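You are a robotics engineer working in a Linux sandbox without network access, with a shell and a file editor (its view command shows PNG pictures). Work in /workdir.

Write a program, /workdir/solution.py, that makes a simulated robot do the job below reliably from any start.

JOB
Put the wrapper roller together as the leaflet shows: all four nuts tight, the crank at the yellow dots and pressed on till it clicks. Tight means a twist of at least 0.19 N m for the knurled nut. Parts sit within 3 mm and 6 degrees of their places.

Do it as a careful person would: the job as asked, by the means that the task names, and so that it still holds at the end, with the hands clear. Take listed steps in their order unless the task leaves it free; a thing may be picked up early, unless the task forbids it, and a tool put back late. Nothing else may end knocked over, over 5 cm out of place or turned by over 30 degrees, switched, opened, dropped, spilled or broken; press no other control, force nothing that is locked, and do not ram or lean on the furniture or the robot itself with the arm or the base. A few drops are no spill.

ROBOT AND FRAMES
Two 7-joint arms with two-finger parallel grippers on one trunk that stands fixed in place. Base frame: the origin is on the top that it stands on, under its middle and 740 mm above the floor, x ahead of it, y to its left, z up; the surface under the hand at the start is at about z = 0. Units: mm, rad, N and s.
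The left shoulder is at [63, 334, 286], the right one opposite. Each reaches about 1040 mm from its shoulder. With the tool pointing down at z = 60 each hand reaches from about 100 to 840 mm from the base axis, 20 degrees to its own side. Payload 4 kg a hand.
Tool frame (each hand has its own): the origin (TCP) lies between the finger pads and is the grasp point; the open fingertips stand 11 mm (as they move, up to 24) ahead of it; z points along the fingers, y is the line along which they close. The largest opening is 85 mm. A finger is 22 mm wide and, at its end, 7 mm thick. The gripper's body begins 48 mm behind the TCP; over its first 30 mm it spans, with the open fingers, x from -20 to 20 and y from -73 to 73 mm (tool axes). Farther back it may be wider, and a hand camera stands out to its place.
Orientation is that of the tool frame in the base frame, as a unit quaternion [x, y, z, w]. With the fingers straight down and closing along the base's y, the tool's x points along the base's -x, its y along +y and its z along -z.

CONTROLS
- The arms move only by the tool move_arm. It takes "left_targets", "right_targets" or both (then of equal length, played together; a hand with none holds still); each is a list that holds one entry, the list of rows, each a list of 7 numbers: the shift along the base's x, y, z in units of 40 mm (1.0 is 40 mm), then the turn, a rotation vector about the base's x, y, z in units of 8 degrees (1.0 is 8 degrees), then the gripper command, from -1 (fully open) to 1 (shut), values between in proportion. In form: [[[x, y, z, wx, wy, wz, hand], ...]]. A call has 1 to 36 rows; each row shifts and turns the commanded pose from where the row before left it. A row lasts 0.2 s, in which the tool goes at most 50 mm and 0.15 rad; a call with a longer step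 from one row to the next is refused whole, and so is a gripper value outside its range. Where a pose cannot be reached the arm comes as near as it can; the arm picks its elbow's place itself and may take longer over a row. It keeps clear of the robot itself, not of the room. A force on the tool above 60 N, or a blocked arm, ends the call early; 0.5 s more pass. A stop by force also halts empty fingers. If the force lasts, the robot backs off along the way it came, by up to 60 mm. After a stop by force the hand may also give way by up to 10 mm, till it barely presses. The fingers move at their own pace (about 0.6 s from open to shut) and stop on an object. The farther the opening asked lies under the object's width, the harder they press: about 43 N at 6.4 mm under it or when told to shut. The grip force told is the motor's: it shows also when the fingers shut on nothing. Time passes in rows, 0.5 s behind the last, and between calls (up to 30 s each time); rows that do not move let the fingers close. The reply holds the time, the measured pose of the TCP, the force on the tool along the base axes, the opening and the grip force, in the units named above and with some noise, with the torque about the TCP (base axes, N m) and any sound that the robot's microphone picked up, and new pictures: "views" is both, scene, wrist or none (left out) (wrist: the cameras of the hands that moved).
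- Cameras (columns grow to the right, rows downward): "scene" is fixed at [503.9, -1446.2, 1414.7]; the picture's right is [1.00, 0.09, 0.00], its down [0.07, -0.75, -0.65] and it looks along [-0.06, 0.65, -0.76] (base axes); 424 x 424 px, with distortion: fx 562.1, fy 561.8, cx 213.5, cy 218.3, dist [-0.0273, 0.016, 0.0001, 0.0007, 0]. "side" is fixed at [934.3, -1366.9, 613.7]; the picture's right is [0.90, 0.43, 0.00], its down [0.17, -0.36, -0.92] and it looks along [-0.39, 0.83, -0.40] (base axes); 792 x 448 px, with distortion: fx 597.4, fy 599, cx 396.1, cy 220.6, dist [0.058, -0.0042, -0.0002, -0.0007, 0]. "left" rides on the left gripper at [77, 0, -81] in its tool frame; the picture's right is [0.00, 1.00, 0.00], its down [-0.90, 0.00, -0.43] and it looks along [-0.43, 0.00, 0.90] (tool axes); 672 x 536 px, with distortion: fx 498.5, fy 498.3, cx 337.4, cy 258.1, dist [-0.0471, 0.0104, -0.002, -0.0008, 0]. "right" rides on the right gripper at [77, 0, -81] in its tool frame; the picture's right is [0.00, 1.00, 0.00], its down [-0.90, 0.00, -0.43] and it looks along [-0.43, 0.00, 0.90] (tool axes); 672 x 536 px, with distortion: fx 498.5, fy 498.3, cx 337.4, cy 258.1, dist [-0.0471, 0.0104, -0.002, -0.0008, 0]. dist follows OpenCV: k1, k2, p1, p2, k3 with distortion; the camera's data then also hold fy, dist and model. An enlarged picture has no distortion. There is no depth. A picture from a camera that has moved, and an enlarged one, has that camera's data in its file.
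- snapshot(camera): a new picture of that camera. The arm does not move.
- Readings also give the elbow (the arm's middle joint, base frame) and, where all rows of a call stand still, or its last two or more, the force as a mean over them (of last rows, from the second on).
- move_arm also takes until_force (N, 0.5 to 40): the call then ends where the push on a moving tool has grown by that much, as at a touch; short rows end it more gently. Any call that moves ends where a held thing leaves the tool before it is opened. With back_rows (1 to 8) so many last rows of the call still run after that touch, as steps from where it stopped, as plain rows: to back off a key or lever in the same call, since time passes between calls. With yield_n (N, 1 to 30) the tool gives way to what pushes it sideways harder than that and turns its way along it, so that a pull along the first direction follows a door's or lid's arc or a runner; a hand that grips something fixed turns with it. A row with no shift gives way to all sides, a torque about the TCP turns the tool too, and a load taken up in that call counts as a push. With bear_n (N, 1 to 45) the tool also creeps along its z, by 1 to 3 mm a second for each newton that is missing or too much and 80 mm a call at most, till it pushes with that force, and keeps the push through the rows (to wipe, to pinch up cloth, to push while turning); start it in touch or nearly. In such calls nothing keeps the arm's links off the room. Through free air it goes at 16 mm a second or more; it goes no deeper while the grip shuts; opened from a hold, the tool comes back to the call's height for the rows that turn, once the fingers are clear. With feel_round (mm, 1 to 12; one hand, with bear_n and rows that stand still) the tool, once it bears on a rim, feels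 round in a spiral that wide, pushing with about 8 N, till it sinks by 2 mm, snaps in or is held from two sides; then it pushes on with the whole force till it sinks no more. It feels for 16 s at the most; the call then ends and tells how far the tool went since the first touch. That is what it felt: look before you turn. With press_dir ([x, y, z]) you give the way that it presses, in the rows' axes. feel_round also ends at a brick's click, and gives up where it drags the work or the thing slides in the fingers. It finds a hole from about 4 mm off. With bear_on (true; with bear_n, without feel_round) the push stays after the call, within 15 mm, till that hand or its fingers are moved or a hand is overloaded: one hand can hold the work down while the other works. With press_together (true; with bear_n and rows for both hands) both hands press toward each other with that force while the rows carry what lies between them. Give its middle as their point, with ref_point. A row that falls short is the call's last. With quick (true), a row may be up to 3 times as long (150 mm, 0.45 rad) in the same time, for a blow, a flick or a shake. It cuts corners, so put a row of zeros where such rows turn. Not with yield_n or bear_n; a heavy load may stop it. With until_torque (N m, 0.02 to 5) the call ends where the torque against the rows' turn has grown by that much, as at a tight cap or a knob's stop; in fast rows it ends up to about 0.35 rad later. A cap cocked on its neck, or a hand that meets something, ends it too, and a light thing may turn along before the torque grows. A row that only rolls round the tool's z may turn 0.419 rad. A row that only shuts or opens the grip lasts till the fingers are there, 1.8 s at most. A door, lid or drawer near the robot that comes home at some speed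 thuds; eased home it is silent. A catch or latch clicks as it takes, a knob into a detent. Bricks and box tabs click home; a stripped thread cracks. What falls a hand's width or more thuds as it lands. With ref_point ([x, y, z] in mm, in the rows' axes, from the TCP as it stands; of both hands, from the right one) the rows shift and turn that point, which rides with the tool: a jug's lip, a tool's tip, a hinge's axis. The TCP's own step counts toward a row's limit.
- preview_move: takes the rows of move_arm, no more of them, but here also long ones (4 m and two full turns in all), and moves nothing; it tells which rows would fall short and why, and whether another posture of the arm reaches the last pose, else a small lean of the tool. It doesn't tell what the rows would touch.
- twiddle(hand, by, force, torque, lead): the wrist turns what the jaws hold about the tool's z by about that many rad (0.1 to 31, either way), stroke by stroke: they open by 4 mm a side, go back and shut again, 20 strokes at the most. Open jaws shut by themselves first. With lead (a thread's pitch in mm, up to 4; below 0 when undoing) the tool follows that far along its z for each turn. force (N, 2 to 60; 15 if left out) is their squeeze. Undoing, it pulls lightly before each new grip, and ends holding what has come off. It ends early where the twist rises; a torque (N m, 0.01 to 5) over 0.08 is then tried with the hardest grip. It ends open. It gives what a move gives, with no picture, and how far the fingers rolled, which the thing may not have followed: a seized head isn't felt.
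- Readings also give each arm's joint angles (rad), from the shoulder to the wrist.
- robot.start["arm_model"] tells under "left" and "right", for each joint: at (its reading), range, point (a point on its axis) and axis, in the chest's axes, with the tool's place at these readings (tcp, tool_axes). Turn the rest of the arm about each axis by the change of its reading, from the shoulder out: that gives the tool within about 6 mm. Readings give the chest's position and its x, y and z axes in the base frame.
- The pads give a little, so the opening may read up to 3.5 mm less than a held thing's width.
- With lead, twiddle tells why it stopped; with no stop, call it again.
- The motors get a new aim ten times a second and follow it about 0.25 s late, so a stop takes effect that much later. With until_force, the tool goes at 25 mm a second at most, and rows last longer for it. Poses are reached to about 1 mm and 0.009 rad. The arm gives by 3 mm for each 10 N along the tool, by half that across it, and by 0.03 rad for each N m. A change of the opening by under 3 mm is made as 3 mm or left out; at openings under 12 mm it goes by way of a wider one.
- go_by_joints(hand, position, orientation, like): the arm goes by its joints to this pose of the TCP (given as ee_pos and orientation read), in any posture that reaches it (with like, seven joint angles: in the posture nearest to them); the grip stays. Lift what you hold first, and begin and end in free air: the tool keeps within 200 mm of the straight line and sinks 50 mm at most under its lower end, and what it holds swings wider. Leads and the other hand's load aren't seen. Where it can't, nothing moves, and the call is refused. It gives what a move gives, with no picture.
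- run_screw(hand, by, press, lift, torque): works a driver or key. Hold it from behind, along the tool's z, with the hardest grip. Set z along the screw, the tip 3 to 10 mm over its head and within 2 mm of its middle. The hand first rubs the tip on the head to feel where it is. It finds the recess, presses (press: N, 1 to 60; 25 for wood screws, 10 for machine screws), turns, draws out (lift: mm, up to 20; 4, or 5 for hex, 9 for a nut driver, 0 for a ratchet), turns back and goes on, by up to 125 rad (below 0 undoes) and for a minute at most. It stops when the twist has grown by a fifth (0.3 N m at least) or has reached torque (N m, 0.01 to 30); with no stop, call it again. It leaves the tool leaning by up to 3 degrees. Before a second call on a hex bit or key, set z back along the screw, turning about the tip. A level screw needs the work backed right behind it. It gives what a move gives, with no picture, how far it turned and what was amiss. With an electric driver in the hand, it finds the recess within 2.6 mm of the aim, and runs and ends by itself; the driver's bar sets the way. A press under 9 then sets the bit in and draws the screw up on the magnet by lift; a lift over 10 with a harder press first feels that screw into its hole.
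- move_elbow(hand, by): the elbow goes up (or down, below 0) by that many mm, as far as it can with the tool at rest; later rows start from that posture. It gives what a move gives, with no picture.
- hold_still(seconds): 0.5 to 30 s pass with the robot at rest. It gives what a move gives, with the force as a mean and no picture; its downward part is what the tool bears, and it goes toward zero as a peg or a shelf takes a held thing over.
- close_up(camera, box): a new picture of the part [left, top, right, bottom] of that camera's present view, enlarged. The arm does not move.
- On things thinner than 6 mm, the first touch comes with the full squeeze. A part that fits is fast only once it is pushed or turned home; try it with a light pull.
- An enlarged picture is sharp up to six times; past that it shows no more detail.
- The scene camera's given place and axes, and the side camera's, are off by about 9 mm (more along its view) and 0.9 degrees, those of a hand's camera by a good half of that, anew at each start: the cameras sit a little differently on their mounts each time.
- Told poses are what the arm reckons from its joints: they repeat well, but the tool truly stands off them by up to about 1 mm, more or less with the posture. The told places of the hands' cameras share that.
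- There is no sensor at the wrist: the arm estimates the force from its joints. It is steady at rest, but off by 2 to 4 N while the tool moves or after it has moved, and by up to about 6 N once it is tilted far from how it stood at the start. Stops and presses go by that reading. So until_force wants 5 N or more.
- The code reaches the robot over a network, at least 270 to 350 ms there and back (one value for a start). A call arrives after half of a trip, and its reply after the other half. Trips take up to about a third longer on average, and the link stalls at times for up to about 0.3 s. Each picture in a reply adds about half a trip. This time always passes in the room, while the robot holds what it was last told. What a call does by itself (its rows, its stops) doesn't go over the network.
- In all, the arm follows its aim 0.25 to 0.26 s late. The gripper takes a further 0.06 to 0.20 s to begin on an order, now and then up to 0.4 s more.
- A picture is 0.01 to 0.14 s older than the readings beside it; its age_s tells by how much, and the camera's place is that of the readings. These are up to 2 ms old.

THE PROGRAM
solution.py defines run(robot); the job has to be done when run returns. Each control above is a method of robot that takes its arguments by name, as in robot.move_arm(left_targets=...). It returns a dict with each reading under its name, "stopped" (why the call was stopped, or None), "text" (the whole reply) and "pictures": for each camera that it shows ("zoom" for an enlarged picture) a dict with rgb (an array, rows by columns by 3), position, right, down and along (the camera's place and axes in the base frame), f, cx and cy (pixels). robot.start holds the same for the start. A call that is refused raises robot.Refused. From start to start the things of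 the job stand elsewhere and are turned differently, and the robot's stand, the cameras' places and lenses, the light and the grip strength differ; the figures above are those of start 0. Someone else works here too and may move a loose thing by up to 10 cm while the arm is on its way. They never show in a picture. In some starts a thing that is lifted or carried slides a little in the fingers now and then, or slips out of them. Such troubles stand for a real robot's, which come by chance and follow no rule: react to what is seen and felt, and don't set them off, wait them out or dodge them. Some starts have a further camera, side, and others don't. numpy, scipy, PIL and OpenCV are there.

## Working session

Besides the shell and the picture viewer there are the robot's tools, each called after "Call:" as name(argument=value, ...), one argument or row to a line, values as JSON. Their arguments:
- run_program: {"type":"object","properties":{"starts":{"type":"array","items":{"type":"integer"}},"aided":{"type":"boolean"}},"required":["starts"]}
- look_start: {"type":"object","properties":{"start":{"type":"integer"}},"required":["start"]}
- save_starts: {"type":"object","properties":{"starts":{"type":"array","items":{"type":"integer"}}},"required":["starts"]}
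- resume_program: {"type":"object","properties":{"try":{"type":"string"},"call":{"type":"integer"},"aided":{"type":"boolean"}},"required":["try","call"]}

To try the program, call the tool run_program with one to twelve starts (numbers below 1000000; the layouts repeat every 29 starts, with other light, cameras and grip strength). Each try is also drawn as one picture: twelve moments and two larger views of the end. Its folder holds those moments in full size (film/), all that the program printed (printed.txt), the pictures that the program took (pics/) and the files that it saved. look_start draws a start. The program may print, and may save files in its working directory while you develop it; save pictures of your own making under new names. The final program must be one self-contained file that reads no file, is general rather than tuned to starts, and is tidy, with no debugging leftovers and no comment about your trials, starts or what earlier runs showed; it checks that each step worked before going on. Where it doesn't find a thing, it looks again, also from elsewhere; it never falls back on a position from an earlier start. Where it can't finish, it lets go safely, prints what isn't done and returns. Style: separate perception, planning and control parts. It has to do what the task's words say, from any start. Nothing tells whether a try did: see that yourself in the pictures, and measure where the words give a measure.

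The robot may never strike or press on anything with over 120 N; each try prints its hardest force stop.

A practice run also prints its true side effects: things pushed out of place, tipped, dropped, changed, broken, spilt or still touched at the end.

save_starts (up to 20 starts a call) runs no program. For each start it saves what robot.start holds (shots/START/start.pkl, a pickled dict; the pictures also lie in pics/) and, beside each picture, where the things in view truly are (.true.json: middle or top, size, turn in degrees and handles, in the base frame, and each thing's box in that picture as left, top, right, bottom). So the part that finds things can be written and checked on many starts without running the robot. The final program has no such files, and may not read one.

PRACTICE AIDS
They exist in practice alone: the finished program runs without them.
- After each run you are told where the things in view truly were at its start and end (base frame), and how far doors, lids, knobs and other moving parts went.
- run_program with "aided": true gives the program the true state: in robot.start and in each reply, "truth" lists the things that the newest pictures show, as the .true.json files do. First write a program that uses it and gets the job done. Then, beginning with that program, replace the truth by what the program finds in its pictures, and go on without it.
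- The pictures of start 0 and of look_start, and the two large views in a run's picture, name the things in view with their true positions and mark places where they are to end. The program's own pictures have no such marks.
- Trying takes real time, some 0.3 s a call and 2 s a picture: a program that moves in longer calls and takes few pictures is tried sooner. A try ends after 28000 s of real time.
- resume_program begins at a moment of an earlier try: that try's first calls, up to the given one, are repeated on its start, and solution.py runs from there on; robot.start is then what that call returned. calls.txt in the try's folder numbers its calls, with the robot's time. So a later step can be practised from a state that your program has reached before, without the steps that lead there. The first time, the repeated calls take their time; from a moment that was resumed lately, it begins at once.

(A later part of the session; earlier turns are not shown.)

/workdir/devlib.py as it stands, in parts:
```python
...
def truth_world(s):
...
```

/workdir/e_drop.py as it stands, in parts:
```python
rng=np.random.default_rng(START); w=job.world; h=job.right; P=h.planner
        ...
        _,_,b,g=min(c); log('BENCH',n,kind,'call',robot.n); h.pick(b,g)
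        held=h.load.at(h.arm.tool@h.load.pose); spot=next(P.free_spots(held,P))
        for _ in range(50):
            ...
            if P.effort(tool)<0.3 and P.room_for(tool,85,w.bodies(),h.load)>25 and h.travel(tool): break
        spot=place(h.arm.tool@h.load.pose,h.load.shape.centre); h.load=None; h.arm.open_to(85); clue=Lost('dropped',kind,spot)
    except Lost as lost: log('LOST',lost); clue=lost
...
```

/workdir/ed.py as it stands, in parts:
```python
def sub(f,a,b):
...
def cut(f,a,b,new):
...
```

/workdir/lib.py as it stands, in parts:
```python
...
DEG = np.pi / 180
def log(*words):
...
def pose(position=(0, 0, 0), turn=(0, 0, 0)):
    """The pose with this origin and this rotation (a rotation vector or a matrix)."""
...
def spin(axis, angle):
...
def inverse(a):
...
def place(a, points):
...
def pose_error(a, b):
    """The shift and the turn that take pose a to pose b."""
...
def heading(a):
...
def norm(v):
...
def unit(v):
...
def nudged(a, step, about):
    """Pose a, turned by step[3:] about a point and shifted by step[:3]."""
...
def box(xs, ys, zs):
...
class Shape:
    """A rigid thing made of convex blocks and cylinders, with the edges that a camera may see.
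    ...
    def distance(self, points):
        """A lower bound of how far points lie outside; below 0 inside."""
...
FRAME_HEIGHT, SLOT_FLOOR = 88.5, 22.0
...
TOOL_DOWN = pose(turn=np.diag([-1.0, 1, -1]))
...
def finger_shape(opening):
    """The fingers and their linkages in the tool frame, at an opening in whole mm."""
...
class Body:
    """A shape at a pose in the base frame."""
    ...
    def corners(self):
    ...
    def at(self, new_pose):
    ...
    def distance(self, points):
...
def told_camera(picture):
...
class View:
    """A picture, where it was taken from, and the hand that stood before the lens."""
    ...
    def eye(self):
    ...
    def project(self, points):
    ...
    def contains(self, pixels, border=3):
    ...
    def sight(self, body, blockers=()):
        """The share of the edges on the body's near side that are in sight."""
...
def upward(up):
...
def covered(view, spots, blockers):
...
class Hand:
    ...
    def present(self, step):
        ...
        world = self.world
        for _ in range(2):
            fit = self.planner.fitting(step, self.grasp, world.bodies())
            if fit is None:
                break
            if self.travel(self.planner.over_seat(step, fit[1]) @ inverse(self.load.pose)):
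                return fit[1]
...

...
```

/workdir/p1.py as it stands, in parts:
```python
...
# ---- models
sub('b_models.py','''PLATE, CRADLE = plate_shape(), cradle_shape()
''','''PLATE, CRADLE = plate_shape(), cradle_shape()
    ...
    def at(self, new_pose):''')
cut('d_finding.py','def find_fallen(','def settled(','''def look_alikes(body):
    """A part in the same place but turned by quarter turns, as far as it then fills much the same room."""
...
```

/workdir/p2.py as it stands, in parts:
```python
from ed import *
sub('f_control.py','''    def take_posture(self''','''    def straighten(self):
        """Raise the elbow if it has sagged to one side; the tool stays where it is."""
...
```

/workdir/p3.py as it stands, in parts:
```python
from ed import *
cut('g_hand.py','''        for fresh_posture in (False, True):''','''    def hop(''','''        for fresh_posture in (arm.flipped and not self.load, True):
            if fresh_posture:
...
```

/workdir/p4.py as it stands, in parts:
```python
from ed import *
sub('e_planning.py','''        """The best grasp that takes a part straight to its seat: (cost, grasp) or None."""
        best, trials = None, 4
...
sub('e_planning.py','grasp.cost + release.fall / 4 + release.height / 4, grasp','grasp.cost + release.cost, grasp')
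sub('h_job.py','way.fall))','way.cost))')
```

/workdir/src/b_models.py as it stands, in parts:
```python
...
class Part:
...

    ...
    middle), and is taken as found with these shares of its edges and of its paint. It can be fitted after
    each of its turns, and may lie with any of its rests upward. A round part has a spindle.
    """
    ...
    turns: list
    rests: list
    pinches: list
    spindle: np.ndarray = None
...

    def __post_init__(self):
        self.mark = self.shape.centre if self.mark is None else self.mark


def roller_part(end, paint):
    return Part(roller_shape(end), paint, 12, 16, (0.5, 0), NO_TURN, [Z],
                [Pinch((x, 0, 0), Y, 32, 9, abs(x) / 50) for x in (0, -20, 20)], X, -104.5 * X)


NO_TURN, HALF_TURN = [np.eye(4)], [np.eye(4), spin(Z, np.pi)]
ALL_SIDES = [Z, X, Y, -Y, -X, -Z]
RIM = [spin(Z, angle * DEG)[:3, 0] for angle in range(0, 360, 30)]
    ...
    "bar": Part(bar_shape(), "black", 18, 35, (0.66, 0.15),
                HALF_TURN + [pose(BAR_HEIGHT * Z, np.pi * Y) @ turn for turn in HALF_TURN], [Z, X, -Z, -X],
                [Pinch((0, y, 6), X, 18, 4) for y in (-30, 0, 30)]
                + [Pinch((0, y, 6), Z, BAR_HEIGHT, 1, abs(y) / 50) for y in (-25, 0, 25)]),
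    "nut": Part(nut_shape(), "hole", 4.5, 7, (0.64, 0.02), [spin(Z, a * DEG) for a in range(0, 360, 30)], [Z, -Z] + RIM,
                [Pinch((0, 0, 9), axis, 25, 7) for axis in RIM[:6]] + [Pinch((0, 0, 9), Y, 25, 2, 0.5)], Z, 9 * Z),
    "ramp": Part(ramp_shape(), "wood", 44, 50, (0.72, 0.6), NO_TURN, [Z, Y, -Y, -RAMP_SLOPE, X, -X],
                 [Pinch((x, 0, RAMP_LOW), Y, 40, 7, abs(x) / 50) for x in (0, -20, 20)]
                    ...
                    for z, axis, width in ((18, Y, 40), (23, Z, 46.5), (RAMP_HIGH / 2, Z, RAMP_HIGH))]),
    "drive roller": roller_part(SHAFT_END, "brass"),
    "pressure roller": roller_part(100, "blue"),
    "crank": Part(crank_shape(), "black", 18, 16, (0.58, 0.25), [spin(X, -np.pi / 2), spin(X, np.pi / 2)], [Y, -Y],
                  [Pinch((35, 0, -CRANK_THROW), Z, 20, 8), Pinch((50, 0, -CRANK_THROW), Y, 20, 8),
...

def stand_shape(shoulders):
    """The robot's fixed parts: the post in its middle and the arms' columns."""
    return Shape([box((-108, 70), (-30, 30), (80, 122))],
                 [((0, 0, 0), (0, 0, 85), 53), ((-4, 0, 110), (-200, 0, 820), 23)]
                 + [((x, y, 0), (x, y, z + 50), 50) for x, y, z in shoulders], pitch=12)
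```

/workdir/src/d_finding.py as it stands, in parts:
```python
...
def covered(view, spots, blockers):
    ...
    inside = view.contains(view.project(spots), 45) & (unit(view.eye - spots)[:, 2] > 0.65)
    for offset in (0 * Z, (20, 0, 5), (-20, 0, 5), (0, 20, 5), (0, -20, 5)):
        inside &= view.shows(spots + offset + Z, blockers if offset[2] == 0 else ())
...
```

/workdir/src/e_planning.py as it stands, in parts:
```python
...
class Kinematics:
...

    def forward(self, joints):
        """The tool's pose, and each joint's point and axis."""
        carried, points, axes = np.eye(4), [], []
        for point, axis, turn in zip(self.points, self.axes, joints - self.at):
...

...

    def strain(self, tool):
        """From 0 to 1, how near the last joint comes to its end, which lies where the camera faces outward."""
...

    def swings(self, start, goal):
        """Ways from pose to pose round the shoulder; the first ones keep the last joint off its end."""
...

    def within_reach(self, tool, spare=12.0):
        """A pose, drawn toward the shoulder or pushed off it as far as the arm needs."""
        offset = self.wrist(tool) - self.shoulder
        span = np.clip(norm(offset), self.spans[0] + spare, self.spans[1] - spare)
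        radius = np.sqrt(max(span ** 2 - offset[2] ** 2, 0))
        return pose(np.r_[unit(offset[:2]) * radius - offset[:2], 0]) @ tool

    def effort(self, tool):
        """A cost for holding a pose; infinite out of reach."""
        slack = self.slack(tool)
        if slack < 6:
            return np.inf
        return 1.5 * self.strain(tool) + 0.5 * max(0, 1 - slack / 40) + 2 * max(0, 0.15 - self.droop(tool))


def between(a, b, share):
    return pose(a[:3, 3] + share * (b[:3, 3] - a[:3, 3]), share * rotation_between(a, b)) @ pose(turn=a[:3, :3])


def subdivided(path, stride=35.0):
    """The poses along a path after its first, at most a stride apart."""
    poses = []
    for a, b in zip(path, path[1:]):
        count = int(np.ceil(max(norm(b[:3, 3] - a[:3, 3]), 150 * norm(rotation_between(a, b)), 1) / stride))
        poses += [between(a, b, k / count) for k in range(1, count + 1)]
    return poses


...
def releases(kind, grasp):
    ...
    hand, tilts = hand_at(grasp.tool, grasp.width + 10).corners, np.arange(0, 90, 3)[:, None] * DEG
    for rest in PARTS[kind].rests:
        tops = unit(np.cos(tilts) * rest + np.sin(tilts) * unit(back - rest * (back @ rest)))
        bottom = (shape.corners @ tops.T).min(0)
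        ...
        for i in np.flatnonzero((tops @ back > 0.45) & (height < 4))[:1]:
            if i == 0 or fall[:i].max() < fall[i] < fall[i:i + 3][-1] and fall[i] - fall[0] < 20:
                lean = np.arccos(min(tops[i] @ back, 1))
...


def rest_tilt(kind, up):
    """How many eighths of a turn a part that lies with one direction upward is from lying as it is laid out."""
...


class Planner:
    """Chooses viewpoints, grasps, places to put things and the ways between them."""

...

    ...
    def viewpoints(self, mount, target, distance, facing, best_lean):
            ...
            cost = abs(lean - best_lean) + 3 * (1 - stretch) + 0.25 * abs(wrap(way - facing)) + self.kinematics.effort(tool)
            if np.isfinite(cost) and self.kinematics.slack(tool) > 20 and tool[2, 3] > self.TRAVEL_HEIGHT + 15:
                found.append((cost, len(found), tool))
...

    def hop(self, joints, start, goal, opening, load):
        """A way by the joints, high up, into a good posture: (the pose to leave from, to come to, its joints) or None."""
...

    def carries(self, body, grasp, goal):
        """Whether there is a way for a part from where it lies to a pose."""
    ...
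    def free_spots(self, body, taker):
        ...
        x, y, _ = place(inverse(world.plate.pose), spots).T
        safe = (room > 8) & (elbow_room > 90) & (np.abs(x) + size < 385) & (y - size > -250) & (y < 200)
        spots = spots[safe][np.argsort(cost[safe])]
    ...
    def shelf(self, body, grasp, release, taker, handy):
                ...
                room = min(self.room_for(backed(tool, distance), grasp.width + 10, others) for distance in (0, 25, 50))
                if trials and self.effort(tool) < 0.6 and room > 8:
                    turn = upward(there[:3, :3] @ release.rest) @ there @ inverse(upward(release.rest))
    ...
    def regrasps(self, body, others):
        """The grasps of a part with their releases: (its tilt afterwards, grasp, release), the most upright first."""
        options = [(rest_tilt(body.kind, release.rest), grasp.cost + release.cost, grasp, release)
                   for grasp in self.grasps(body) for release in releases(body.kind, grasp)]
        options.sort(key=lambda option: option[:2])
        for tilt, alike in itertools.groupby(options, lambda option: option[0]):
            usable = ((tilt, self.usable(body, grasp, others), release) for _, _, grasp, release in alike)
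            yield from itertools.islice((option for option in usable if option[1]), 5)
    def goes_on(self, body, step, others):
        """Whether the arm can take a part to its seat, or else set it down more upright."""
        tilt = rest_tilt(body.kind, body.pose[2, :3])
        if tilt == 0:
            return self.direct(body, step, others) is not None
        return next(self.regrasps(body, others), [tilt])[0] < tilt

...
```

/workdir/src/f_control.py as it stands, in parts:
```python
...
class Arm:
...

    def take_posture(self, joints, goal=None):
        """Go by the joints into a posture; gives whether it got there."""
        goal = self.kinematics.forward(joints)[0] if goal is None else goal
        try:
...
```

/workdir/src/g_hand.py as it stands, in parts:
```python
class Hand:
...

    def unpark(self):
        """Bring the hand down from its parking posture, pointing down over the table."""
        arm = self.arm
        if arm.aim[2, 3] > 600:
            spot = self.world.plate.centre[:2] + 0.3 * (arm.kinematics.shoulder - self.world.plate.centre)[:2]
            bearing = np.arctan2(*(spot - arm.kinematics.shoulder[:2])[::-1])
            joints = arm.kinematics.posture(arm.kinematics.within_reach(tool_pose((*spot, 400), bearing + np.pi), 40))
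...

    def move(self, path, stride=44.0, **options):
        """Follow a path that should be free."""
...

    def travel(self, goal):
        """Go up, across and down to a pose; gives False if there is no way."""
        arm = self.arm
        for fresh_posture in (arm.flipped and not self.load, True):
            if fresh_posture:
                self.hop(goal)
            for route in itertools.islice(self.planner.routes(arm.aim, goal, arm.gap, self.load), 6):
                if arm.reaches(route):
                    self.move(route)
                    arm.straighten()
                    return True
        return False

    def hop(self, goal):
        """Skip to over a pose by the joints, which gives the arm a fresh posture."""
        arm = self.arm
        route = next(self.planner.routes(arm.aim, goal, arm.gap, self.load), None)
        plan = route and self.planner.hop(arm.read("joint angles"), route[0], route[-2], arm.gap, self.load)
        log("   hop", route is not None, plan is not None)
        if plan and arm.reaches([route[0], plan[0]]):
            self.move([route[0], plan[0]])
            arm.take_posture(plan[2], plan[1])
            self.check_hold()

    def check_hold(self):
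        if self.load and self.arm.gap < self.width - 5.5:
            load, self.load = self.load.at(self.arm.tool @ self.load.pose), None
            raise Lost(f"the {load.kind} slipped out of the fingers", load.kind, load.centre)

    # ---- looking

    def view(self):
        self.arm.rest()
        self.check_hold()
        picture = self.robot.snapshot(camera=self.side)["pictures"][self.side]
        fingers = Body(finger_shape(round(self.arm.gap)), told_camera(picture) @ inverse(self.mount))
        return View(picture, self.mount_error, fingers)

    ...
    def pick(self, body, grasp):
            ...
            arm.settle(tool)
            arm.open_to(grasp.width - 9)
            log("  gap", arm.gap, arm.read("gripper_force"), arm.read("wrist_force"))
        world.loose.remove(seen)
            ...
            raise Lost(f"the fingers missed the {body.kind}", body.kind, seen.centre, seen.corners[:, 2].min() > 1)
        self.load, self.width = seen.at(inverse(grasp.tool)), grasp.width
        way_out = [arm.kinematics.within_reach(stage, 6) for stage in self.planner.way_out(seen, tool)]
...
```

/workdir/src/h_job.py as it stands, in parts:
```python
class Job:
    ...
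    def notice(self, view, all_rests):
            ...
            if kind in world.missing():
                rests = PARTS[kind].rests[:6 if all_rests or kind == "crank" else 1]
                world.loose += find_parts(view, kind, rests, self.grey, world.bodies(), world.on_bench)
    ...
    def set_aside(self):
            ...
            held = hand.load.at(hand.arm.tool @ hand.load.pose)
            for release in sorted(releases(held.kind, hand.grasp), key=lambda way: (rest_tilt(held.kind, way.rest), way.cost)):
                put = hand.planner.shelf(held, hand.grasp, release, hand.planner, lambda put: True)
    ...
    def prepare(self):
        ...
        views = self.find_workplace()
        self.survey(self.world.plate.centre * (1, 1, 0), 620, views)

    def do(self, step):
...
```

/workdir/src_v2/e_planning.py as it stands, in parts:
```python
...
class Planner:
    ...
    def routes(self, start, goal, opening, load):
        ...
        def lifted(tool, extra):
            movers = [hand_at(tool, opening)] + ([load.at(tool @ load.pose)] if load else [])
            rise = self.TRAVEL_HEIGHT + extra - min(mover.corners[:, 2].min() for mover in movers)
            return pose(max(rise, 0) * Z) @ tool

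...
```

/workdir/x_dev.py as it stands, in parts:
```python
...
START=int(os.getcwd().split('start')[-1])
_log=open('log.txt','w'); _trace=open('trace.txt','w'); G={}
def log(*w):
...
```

```bash
cd /workdir; cp -r src src_v3; cat > /tmp/p.py <<'EOF'
from ed import *
f='b_models.py'
sub(f,'''    each of its turns, and may lie with any of its rests upward. A round part has a spindle.''',
'''    each of its turns. Its tiers are the directions that may be upward as it lies: first as it is laid out,
    then by how often it has to be gripped anew to get there. A round part has a spindle.''')
sub(f,'''    rests: list
''','''    tiers: list
''')
sub(f,'''        self.mark = self.shape.centre if self.mark is None else self.mark
''','''        self.mark = self.shape.centre if self.mark is None else self.mark
        self.rests = [up for tier in self.tiers for up in tier]

    def tier(self, up):
        """The tier of the rest that comes nearest to having a direction upward."""
        return int(np.argmax([max(np.dot(tier, up)) for tier in self.tiers]))
''')
sub(f,'(0.5, 0), NO_TURN, [Z],','(0.5, 0), NO_TURN, [[Z]],')
sub(f,'ALL_SIDES = [Z, X, Y, -Y, -X, -Z]','ALL_SIDES = [[Z], [X, Y, -Y, -X], [-Z]]')
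sub(f,'[Z, X, -Z, -X],','[[Z, -Z], [X, -X]],')
sub(f,'''[spin(Z, a * DEG) for a in range(0, 360, 30)], [Z, -Z] + RIM,
''','''[spin(Z, a * DEG) for a in range(0, 360, 30)],
                [[Z], RIM, [-Z]],
''')
cut(f,'''    "ramp": Part(''','''    "drive roller": roller_part''','''    "ramp": Part(ramp_shape(), "wood", 44, 50, (0.72, 0.6), NO_TURN, [[Z], [X, -X], [Y, -Y, -RAMP_SLOPE]],
                 [Pinch((x, 0, RAMP_LOW), Y, 40, 7, abs(x) / 50) for x in (0, -20, 20)]
                 + [Pinch((x, y, z), axis, width, 0, 1.5 + abs(x) / 100) for x in (0, -25, 25, -45, 45) for y, z, axis, width in
                    ((0, 18, Y, 40), (16, 27.5, Z, 55), (0, RAMP_HIGH / 2, Z, RAMP_HIGH))]),
''')
sub(f,'''[spin(X, -np.pi / 2), spin(X, np.pi / 2)], [Y, -Y],''','''[spin(X, -np.pi / 2), spin(X, np.pi / 2)], [[Y, -Y]],''')
cut(f,'def stand_shape',None,'''def stand_shape(shoulders):
    """The robot's fixed parts: the post in its middle, the arms' columns and the room about their shoulders."""
    return Shape([box((-108, 70), (-30, 30), (80, 122))],
                 [((0, 0, 0), (0, 0, 85), 53), ((-4, 0, 110), (-200, 0, 820), 23)]
                 + [((x, y, 0), (x, y, z), 50) for x, y, z in shoulders]
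                 + [((x, y, z - 30), (x, y, z + 200), 75) for x, y, z in shoulders], pitch=12)
''')
f='e_planning.py'
cut(f,'    def forward(self','        carried,','''    def bends(self, tool):
        """The last three joints' angles with the elbow on top; of the last, only its size."""
        offset, droop = self.wrist(tool) - self.shoulder, self.droop(tool)
        forearm = unit(offset - self.upper_arm * np.r_[np.sin(droop) * unit(offset[:2]), np.cos(droop)])
        side, hinge = unit(np.cross(Z, offset)), unit(np.cross(forearm, tool[:3, 2]))
        return np.arccos(np.clip([side @ hinge, forearm @ tool[:3, 2], -tool[:3, 1] @ hinge], -1, 1))

    def forward(self, joints):
        """The tool's pose, and each joint's point and axis."""
''')
cut(f,'    def strain(self','    def swings','')
cut(f,'    def within_reach','def between','''    def within_reach(self, tool, spare=12.0):
        """A pose, drawn toward the shoulder or pushed off it, and its lean eased, as far as the arm needs."""
        for _ in range(6):
            offset = self.wrist(tool) - self.shoulder
            span = np.clip(norm(offset), self.spans[0] + spare, self.spans[1] - spare)
            radius = np.sqrt(max(span ** 2 - offset[2] ** 2, 0))
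            tool = pose(np.r_[unit(offset[:2]) * radius - offset[:2], 0]) @ tool
            excess = self.bends(tool)[1] - self.limits[5, 1] + 0.07
            if excess < 0:
                break
            tool = nudged(tool, np.r_[0, 0, 0, -(0.6 * excess + 0.01) * unit(np.cross(Z, offset))], tool[:3, 3])
        return tool

    def effort(self, tool):
        """A cost for holding a pose, which grows as a joint nears its end or the arm loses its way; infinite out of reach."""
        slack = self.slack(tool)
        if slack < 6:
            return np.inf
        roll, bend, twist = self.bends(tool)
        if bend > self.limits[5, 1] - 0.1:
            return np.inf
        strains = [1.5 * (twist - 130 * DEG) / (50 * DEG), 0.5 * (1 - slack / 40), 2 * (0.15 - self.droop(tool)),
                   2 * (bend - 1.75), 3 * (0.35 - bend), 0.7 * (roll - 1.2)]
        return sum(max(strain, 0) for strain in strains)


''')
sub(f,'''    for rest in PARTS[kind].rests:
        tops''','''    for rest in PARTS[kind].rests:
        tops''')
sub(f,'''            if i == 0 or fall[:i].max() < fall[i] < fall[i:i + 3][-1] and fall[i] - fall[0] < 20:''',
'''            if i == 0 or grasp.width < 45 and fall[:i].max() < fall[i] < min(fall[i:i + 3][-1], fall[0] + 20):''')
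cut(f,'def rest_tilt','class Planner','')
sub(f,'''            if np.isfinite(cost) and self.kinematics.slack(tool) > 20 and tool[2, 3] > self.TRAVEL_HEIGHT + 15:''',
'''            if np.isfinite(cost) and self.kinematics.slack(tool) > 20 and tool[2, 3] > self.TRAVEL_HEIGHT + 15 \\
                    and abs(self.kinematics.polar(tool)[0]) < 1.5:''')
cut(f,'    def hop(self','    def carries','''    def aloft(self, tool, opening, load):
        """A pose, raised till the hand and its load can swing over everything."""
        bottom = min(body.corners[:, 2].min() for body in [hand_at(tool, opening)] + [load.at(tool @ load.pose)] if load else [hand_at(tool, opening)])
        return self.kinematics.within_reach(pose(max(self.TRAVEL_HEIGHT + 70 - bottom, 0) * Z) @ tool)

    def home(self):
        """A pose in which the arm is at ease, pointing down over the table."""
        shoulder, middle = self.kinematics.shoulder, self.world.plate.centre if self.world.plate else 380 * X - 300 * Y
        bearing = np.arctan2(*(middle - shoulder)[1::-1])
        return tool_pose((*(shoulder[:2] + 400 * unit((middle - shoulder)[:2])), 340), bearing + np.pi)

    def hops(self, joints, goal, opening, load):
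        """Good postures, over a pose or else at home, into which the arm can swing by its joints."""
        arm, bodies = self.kinematics, self.world.bodies()
        for tool in (self.aloft(goal, opening, load), self.home()):
            posture = arm.posture(tool)
            if posture is not None:
                rooms = [self.room_for(arm.forward(joints + share * (posture - joints))[0], opening, bodies, load)
                         for share in np.linspace(0, 1, 25)]
                if min(rooms) > min(15, rooms[0] - 3):
                    yield posture

''')
sub(f,'''        bottom = min(body.corners[:, 2].min() for body in [hand_at(tool, opening)] + [load.at(tool @ load.pose)] if load else [hand_at(tool, opening)])
''','''        movers = [hand_at(tool, opening)] + ([load.at(tool @ load.pose)] if load else [])
        bottom = min(body.corners[:, 2].min() for body in movers)
''')
sub(f,'''        safe = (room > 8) &''','''        safe = (room > min(8, 30 - 0.6 * size)) &''')
sub(f,'''                if trials and self.effort(tool) < 0.6 and room > 8:''','''                if trials and self.effort(tool) < 0.6 and min(room, clearance(body.at(there), others)) > 8:''')
sub(f,'''        """The grasps of a part with their releases: (its tilt afterwards, grasp, release), the most upright first."""
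        options = [(rest_tilt(body.kind, release.rest), grasp.cost''','''        """The grasps of a part with their releases: (its tier afterwards, grasp, release), the most upright first."""
        options = [(PARTS[body.kind].tier(release.rest), grasp.cost''')
sub(f,'''        for tilt, alike in itertools.groupby(options, lambda option: option[0]):
            usable = ((tilt, self''','''        for tier, alike in itertools.groupby(options, lambda option: option[0]):
            usable = ((tier, self''')
sub(f,'''        tilt = rest_tilt(body.kind, body.pose[2, :3])
        if tilt == 0:''','''        tier = PARTS[body.kind].tier(body.pose[2, :3])
        if tier == 0:''')
sub(f,'''[tilt])[0] < tilt''','''[tier])[0] < tier''')
f='h_job.py'
sub(f,'''                rests = PARTS[kind].rests[:6 if all_rests or kind == "crank" else 1]''','''                rests = [up for tier in PARTS[kind].tiers[:None if all_rests else 1] for up in tier[:4]]''')
sub(f,'''(rest_tilt(held.kind, way.rest), way.cost)''','''(PARTS[held.kind].tier(way.rest), way.cost)''')
f='g_hand.py'
cut(f,'    def unpark','    def move','''    def unpark(self):
        """Bring the hand down from its parking posture."""
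        if self.arm.aim[2, 3] > 600 and not self.arm.take_posture(self.arm.kinematics.posture(self.planner.home())):
            raise Setback(f"the {self.side} arm does not come down")

''')
cut(f,'    def travel','    # ---- looking','''    def travel(self, goal):
        """Go up, across and down to a pose, if need be from a fresh posture; gives False if there is no way."""
        if self.arm.flipped and not self.load:
            self.hop(goal)
        return self.swing(goal) or self.hop(goal) and self.swing(goal)

    def swing(self, goal):
        arm = self.arm
        for route in itertools.islice(self.planner.routes(arm.aim, goal, arm.gap, self.load), 5):
            if arm.reaches(route):
                self.move(route)
                arm.straighten()
                return True
        return False

    def hop(self, goal):
        """Rise, and go by the joints into a fresh posture on the way to a pose; gives whether the arm moved so."""
        arm = self.arm
        arm.follow([self.planner.aloft(arm.aim, arm.gap, self.load)], 20, until_force=15)
        joints = arm.read("joint angles")
        hopped = any(np.abs(posture - joints).max() > 0.1 and arm.take_posture(posture)
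                     for posture in self.planner.hops(joints, goal, arm.gap, self.load))
        log("   hop", hopped, joints, arm.read("joint angles"))
        self.check_hold()
        return hopped

    @property
    def squeeze(self):
        """How far under the width of what it holds the gripper is told to close."""
        return max(9, self.width / 3)

    def check_hold(self):
        if self.load and self.arm.gap < self.width - self.squeeze + 3.5:
            load, self.load = self.load.at(self.arm.tool @ self.load.pose), None
            raise Lost(f"the {load.kind} slipped out of the fingers", load.kind, load.centre)

''')
sub(f,'''            arm.open_to(grasp.width - 9)
''','''            self.width = grasp.width
            arm.open_to(self.width - self.squeeze)
''')
sub(f,'''        self.load, self.width = seen.at(inverse(grasp.tool)), grasp.width''','''        self.load = seen.at(inverse(grasp.tool))''')
f='f_control.py'
sub(f,'''    def take_posture(self, joints, goal=None):''','''    def take_posture(self, joints):''')
sub(f,'''[0] if goal is None else goal''','''[0]''')
EOF
python3 /tmp/p.py; python3 build.py; export OMP_NUM_THREADS=1 OPENBLAS_NUM_THREADS=1; timeout 100 python3 -c "
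from devlib import *
st=pickle.load(open('shots/0/start.pkl','rb'))
for side in ('right','left'):
  K=Kinematics(st,side); rng=np.random.default_rng(0)
  for i in range(4):
    q=np.r_[rng.uniform(-1,1),rng.uniform(0,1),0,rng.uniform(.5,2),rng.uniform(-1.5,1.5),rng.uniform(.2,2),rng.uniform(-3,3)]; print(q[4:],K.bends(K.forward(q)[0]))
  W=truth_world(0)[1]; P=Planner(K,W); print(P.home()[:3,3],K.posture(P.home()),P.room_for(P.home(),85,W.bodies()))
K=Kinematics(st,'right'); t=K.forward(np.array([-0.744, 1.407, -0.307, 0.49, -0.087, 2.049, -2.07]))[0]
for h in (0,50,150,250): u=K.within_reach(pose(h*Z)@t); print(K.bends(u),pose_error(pose(h*Z)@t,u))
"; (timeout 560 python3 t4.py $(seq 0 14) > /tmp/a.txt & timeout 560 python3 t4.py $(seq 15 28) > /tmp/b.txt; wait); cat /tmp/a.txt /tmp/b.txt
```

```text
[-1.45  1.66  2.48] [1.45 1.66 2.48]
[ 1.31  1.67 -2.98] [1.3  1.67 2.99]
[-0.97  1.75  0.25] [0.97 1.75 0.25]
[-1.13  1.41  0.88] [1.13 1.41 0.88]
[ 455.4  -269.71  340.  ] [ 0.14  0.21 -0.    1.51  0.    1.42  0.  ] 30.0
[-1.45  1.66  2.48] [1.45 1.66 2.48]
[ 1.31  1.67 -2.98] [1.3  1.67 2.99]
[-0.97  1.75  0.25] [0.97 1.75 0.25]
[-1.13  1.41  0.88] [1.13 1.41 0.88]
[251.49 -21.08 340.  ] [ 1.06  0.21 -0.    1.51  0.    1.42  0.  ] 30.0
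[0.32 1.95 1.93] [ 0.    0.    0.   -0.04 -0.05  0.  ]
[0.32 1.95 1.94] [ 0.    0.    0.   -0.07 -0.08  0.  ]
[0.32 1.96 1.94] [-0.78  0.63  0.   -0.15 -0.19  0.  ]
[0.32 1.96 1.94] [-20.68  16.72   0.    -0.24  -0.29  -0.  ]
0 25s RELAYRR block/20 R:nut:1.7/32/14
1 24s RELAYRR block/32
2 12s R:bar:1.6/32/20 RELAYRR ramp/45
3 13s RELAYRR block/20
4 18s 
5 18s RELAYRR block/45 RELAYRR bar/32 R:nut:1.8/32/14
6 17s RELAYRR block/32 RELAYRR block/20
7 13s R:bar:1.8/32/20
8 42s RELAYRR block/20 FAIL upper dotted block
9 24s RELAYRR block/45 RELAYRR block/45 RELAYRR ramp/32
10 12s R:bar:1.6/32/20
11 18s RELAYRR block/58 R:nut:1.5/32/20
12 29s RELAYRR block/0
13 15s 
14 21s R:block:1.7/32/20
15 13s RELAYRR block/32 R:nut:1.6/32/20
16 12s R:block:3.8/32/20
17 18s 
18 10s R:block:1.6/32/20 RELAYRR block/32
19 12s RELAYRR block/10
20 27s R:block:1.7/32/14
21 38s RELAYRR ramp/0
22 11s RELAYRR block/20
23 13s RELAYRR block/32
24 14s R:bar:1.7/20/9
25 24s RELAYRR bar/45 L:ramp:0.1/0/20
26 16s R:block:1.7/32/14 R:bar:1.6/32/20
27 32s RELAYRR block/10 R:bar:2.2/32/9 RELAYRR nut/45
28 39s L:block:0.3/0/14 RELAYLR block/20 R:bar:4.7/32/9 R:nut:1.9/32/14 R:ramp:1.9/20/20
```

```bash
cd /workdir; cat > t10.py <<'EOF'
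from devlib import *
import sys
for s in map(int,sys.argv[1:]):
    K,W=truth_world(s); st=pickle.load(open(f'/workdir/shots/{s}/start.pkl','rb')); true=[b for b in W.loose if 'roller' not in b.kind]; W.loose=[b for b in W.loose if 'roller' in b.kind]
    P=Planner(K,W); pic=dict(st['pictures']['right']); arm=Arm(type('R',(),{'start':st}),'right'); mount=inverse(arm.tool)@told_camera(pic); aim=P.home()
    centre=W.plate.centre*(1,1,0); radius=620; spots=W.spots(30); spots=spots[norm((spots-centre)[:,:2])<radius]; views=[]; n=0; miss=0; worst=0
    for _ in range(20):
        for v in views:
            for b in list(true):
                if v.sight(b,W.bodies()+[o for o in true if o is not b])>0.85 and v.contains(v.project(b.corners),10).all(): true.remove(b); W.loose.append(b)
            spots=spots[~covered(v,spots,W.bodies())]
        spots=spots[np.min([b.distance(spots+5*Z) for b in W.bodies()],0)>8]
        if not true or not len(spots): break
        weights=np.exp(-2*(norm(spots-centre)/radius)**2); target=spots[np.argmax((norm(spots[:,None]-spots)<150)@weights)]; views=[]
        for tool in itertools.islice(P.viewpoints(mount,target,430,heading(aim@TOOL_DOWN),-22*DEG),0,16,4):
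            if next(P.routes(aim,tool,85,None),None):
                aim=tool; c=tool@mount; views=[View(dict(pic,position=c[:3,3],right=c[:3,0],down=c[:3,1],along=c[:3,2]),np.eye(4),Body(finger_shape(85),tool))]; n+=1; worst=max(worst,K.effort(tool)); break
        miss+=not views; spots=spots[norm(spots-target)>(45 if views else 100)]
    print(s,'views',n,'none',miss,'effort %.1f'%worst,[(b.kind,b.centre.round()) for b in true],flush=True)
EOF
export OMP_NUM_THREADS=1 OPENBLAS_NUM_THREADS=1; (timeout 560 python3 t10.py $(seq 0 14) > /tmp/a.txt & timeout 560 python3 t10.py $(seq 15 28) > /tmp/b.txt; wait); cat /tmp/a.txt /tmp/b.txt | paste - - ; timeout 200 python3 t9.py 1 ramp
```

```text
0 views 7 none 0 effort 0.2 []	1 views 5 none 0 effort 0.0 []
2 views 4 none 0 effort 0.1 []	3 views 3 none 0 effort 0.0 []
4 views 6 none 0 effort 0.0 []	5 views 6 none 0 effort 0.0 []
6 views 5 none 0 effort 0.0 []	7 views 9 none 0 effort 0.0 []
8 views 17 none 1 effort 0.7 []	9 views 8 none 0 effort 0.2 []
10 views 4 none 0 effort 0.1 []	11 views 5 none 0 effort 0.0 []
12 views 3 none 0 effort 0.0 []	13 views 15 none 4 effort 0.6 [('frame', array([ 395., -426.,   44.]))]
14 views 6 none 0 effort 0.1 []	15 views 4 none 0 effort 0.1 []
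16 views 3 none 0 effort 0.0 []	17 views 17 none 3 effort 0.4 [('frame', array([ 154., -259.,   44.]))]
18 views 5 none 0 effort 0.1 []	19 views 5 none 0 effort 0.1 []
20 views 4 none 0 effort 0.0 []	21 views 14 none 4 effort 0.6 [('frame', array([ 196., -200.,   44.]))]
22 views 4 none 0 effort 0.0 []	23 views 4 none 0 effort 0.0 []
24 views 6 none 0 effort 0.1 []	25 views 16 none 4 effort 0.4 [('bar', array([   4., -260.,    6.]))]
26 views 5 none 0 effort 0.0 []	27 views 15 none 4 effort 0.1 [('frame', array([ 212., -201.,   44.]))]
28 views 3 none 0 effort 0.0 []	
ramp [0. 0. 1.] 6 1s direct 0
ramp [1. 0. 0.] 7 1s relay[w40 lean 45->45 tip 0 h0.0 up [0. 0. 1.]] direct 0
ramp [-1. -0. -0.] 6 2s relay[w40 lean 20->61 tip 9 h0.0 up [0. 0. 1.]] direct 0
ramp [0. 1. 0.] 13 2s relay[w55 lean 58->32 tip 0 h0.0 up [1. 0. 0.]] relay[w40 lean 32->58 tip 0 h0.0 up [0. 0. 1.]] direct 0
ramp [-0. -1. -0.] 4 2s relay[w55 lean 45->45 tip 0 h0.0 up [-1.  0.  0.]] relay[w40 lean 32->58 tip 0 h0.0 up [0. 0. 1.]] direct 0
ramp [-0.   0.5 -0.9] 7 2s relay[w40 lean 52->45 tip 0 h0.0 up [1. 0. 0.]] relay[w40 lean 32->58 tip 0 h0.0 up [0. 0. 1.]] direct 0
```

```bash
cd /workdir; cat > /tmp/p.py <<'EOF'
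from ed import *
sub('d_finding.py','(0, 20, 5), (0, -20, 5)):','(0, 20, 5), (0, -20, 5), (0, 0, FRAME_HEIGHT)):')
sub('h_job.py','''        self.survey(self.world.plate.centre * (1, 1, 0), 620, views)
''','''        for _ in range(2):
            if self.world.missing():
                self.survey(self.world.plate.centre * (1, 1, 0), 620, views)
            views = []
''')
s=open('e_drop.py').read()
a=s.index('        held=h.load'); b=s.index('        spot=place(h.arm.tool')
s=s[:a]+'''        held=h.load.at(h.arm.tool@h.load.pose); spots=[p for p in itertools.islice(P.free_spots(held,P),12) if place(inverse(w.plate.pose),p)[1]>-130 and abs(place(inverse(w.plate.pose),p)[0])<300] or [next(P.free_spots(held,P))]
        for _ in range(200):
            tool=tool_pose(spots[rng.integers(min(3,len(spots)))],rng.uniform(0,6.3),rng.uniform(-0.9,0.9))@spin(X,rng.uniform(-0.9,0.9))
            tool[2,3]+=rng.uniform(10,40)+60*(kind=='nut')-min(h.load.at(tool@h.load.pose).corners[:,2].min(),hand_at(tool,85).corners[:,2].min())
            if -0.5>tool[2,2]>-0.75 and P.effort(tool)<0.3 and P.room_for(tool,85,w.bodies(),h.load)>15 and h.travel(tool): break
'''+s[b:]
open('e_drop.py','w').write(s)
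s=open('x_dev.py').read()
s=s.replace("_log=open(","CFG.update(next((v for k,v in sorted(CFG.get('from',{}).items(),key=lambda kv:-int(kv[0])) if START>=int(k)),{}))\n_log=open(")
open('x_dev.py','w').write(s)
EOF
python3 /tmp/p.py; echo '{"from":{"2000":{"steps":0,"extra":"e_drop.py","drops":5,"drop_kinds":["ramp","nut","bar","ramp","block","frame","nut"]}}}' > cfg.json; python3 build.py x_dev.py; python3 -c "import solution" 2>&1 | tail -1; python3 -c "print([s%29 for s in (2002,2003,2004,2005,2007,2008)])"
```

```text
ValueError: invalid literal for int() with base 10: '/workdir'
[1, 2, 3, 4, 6, 7]
```

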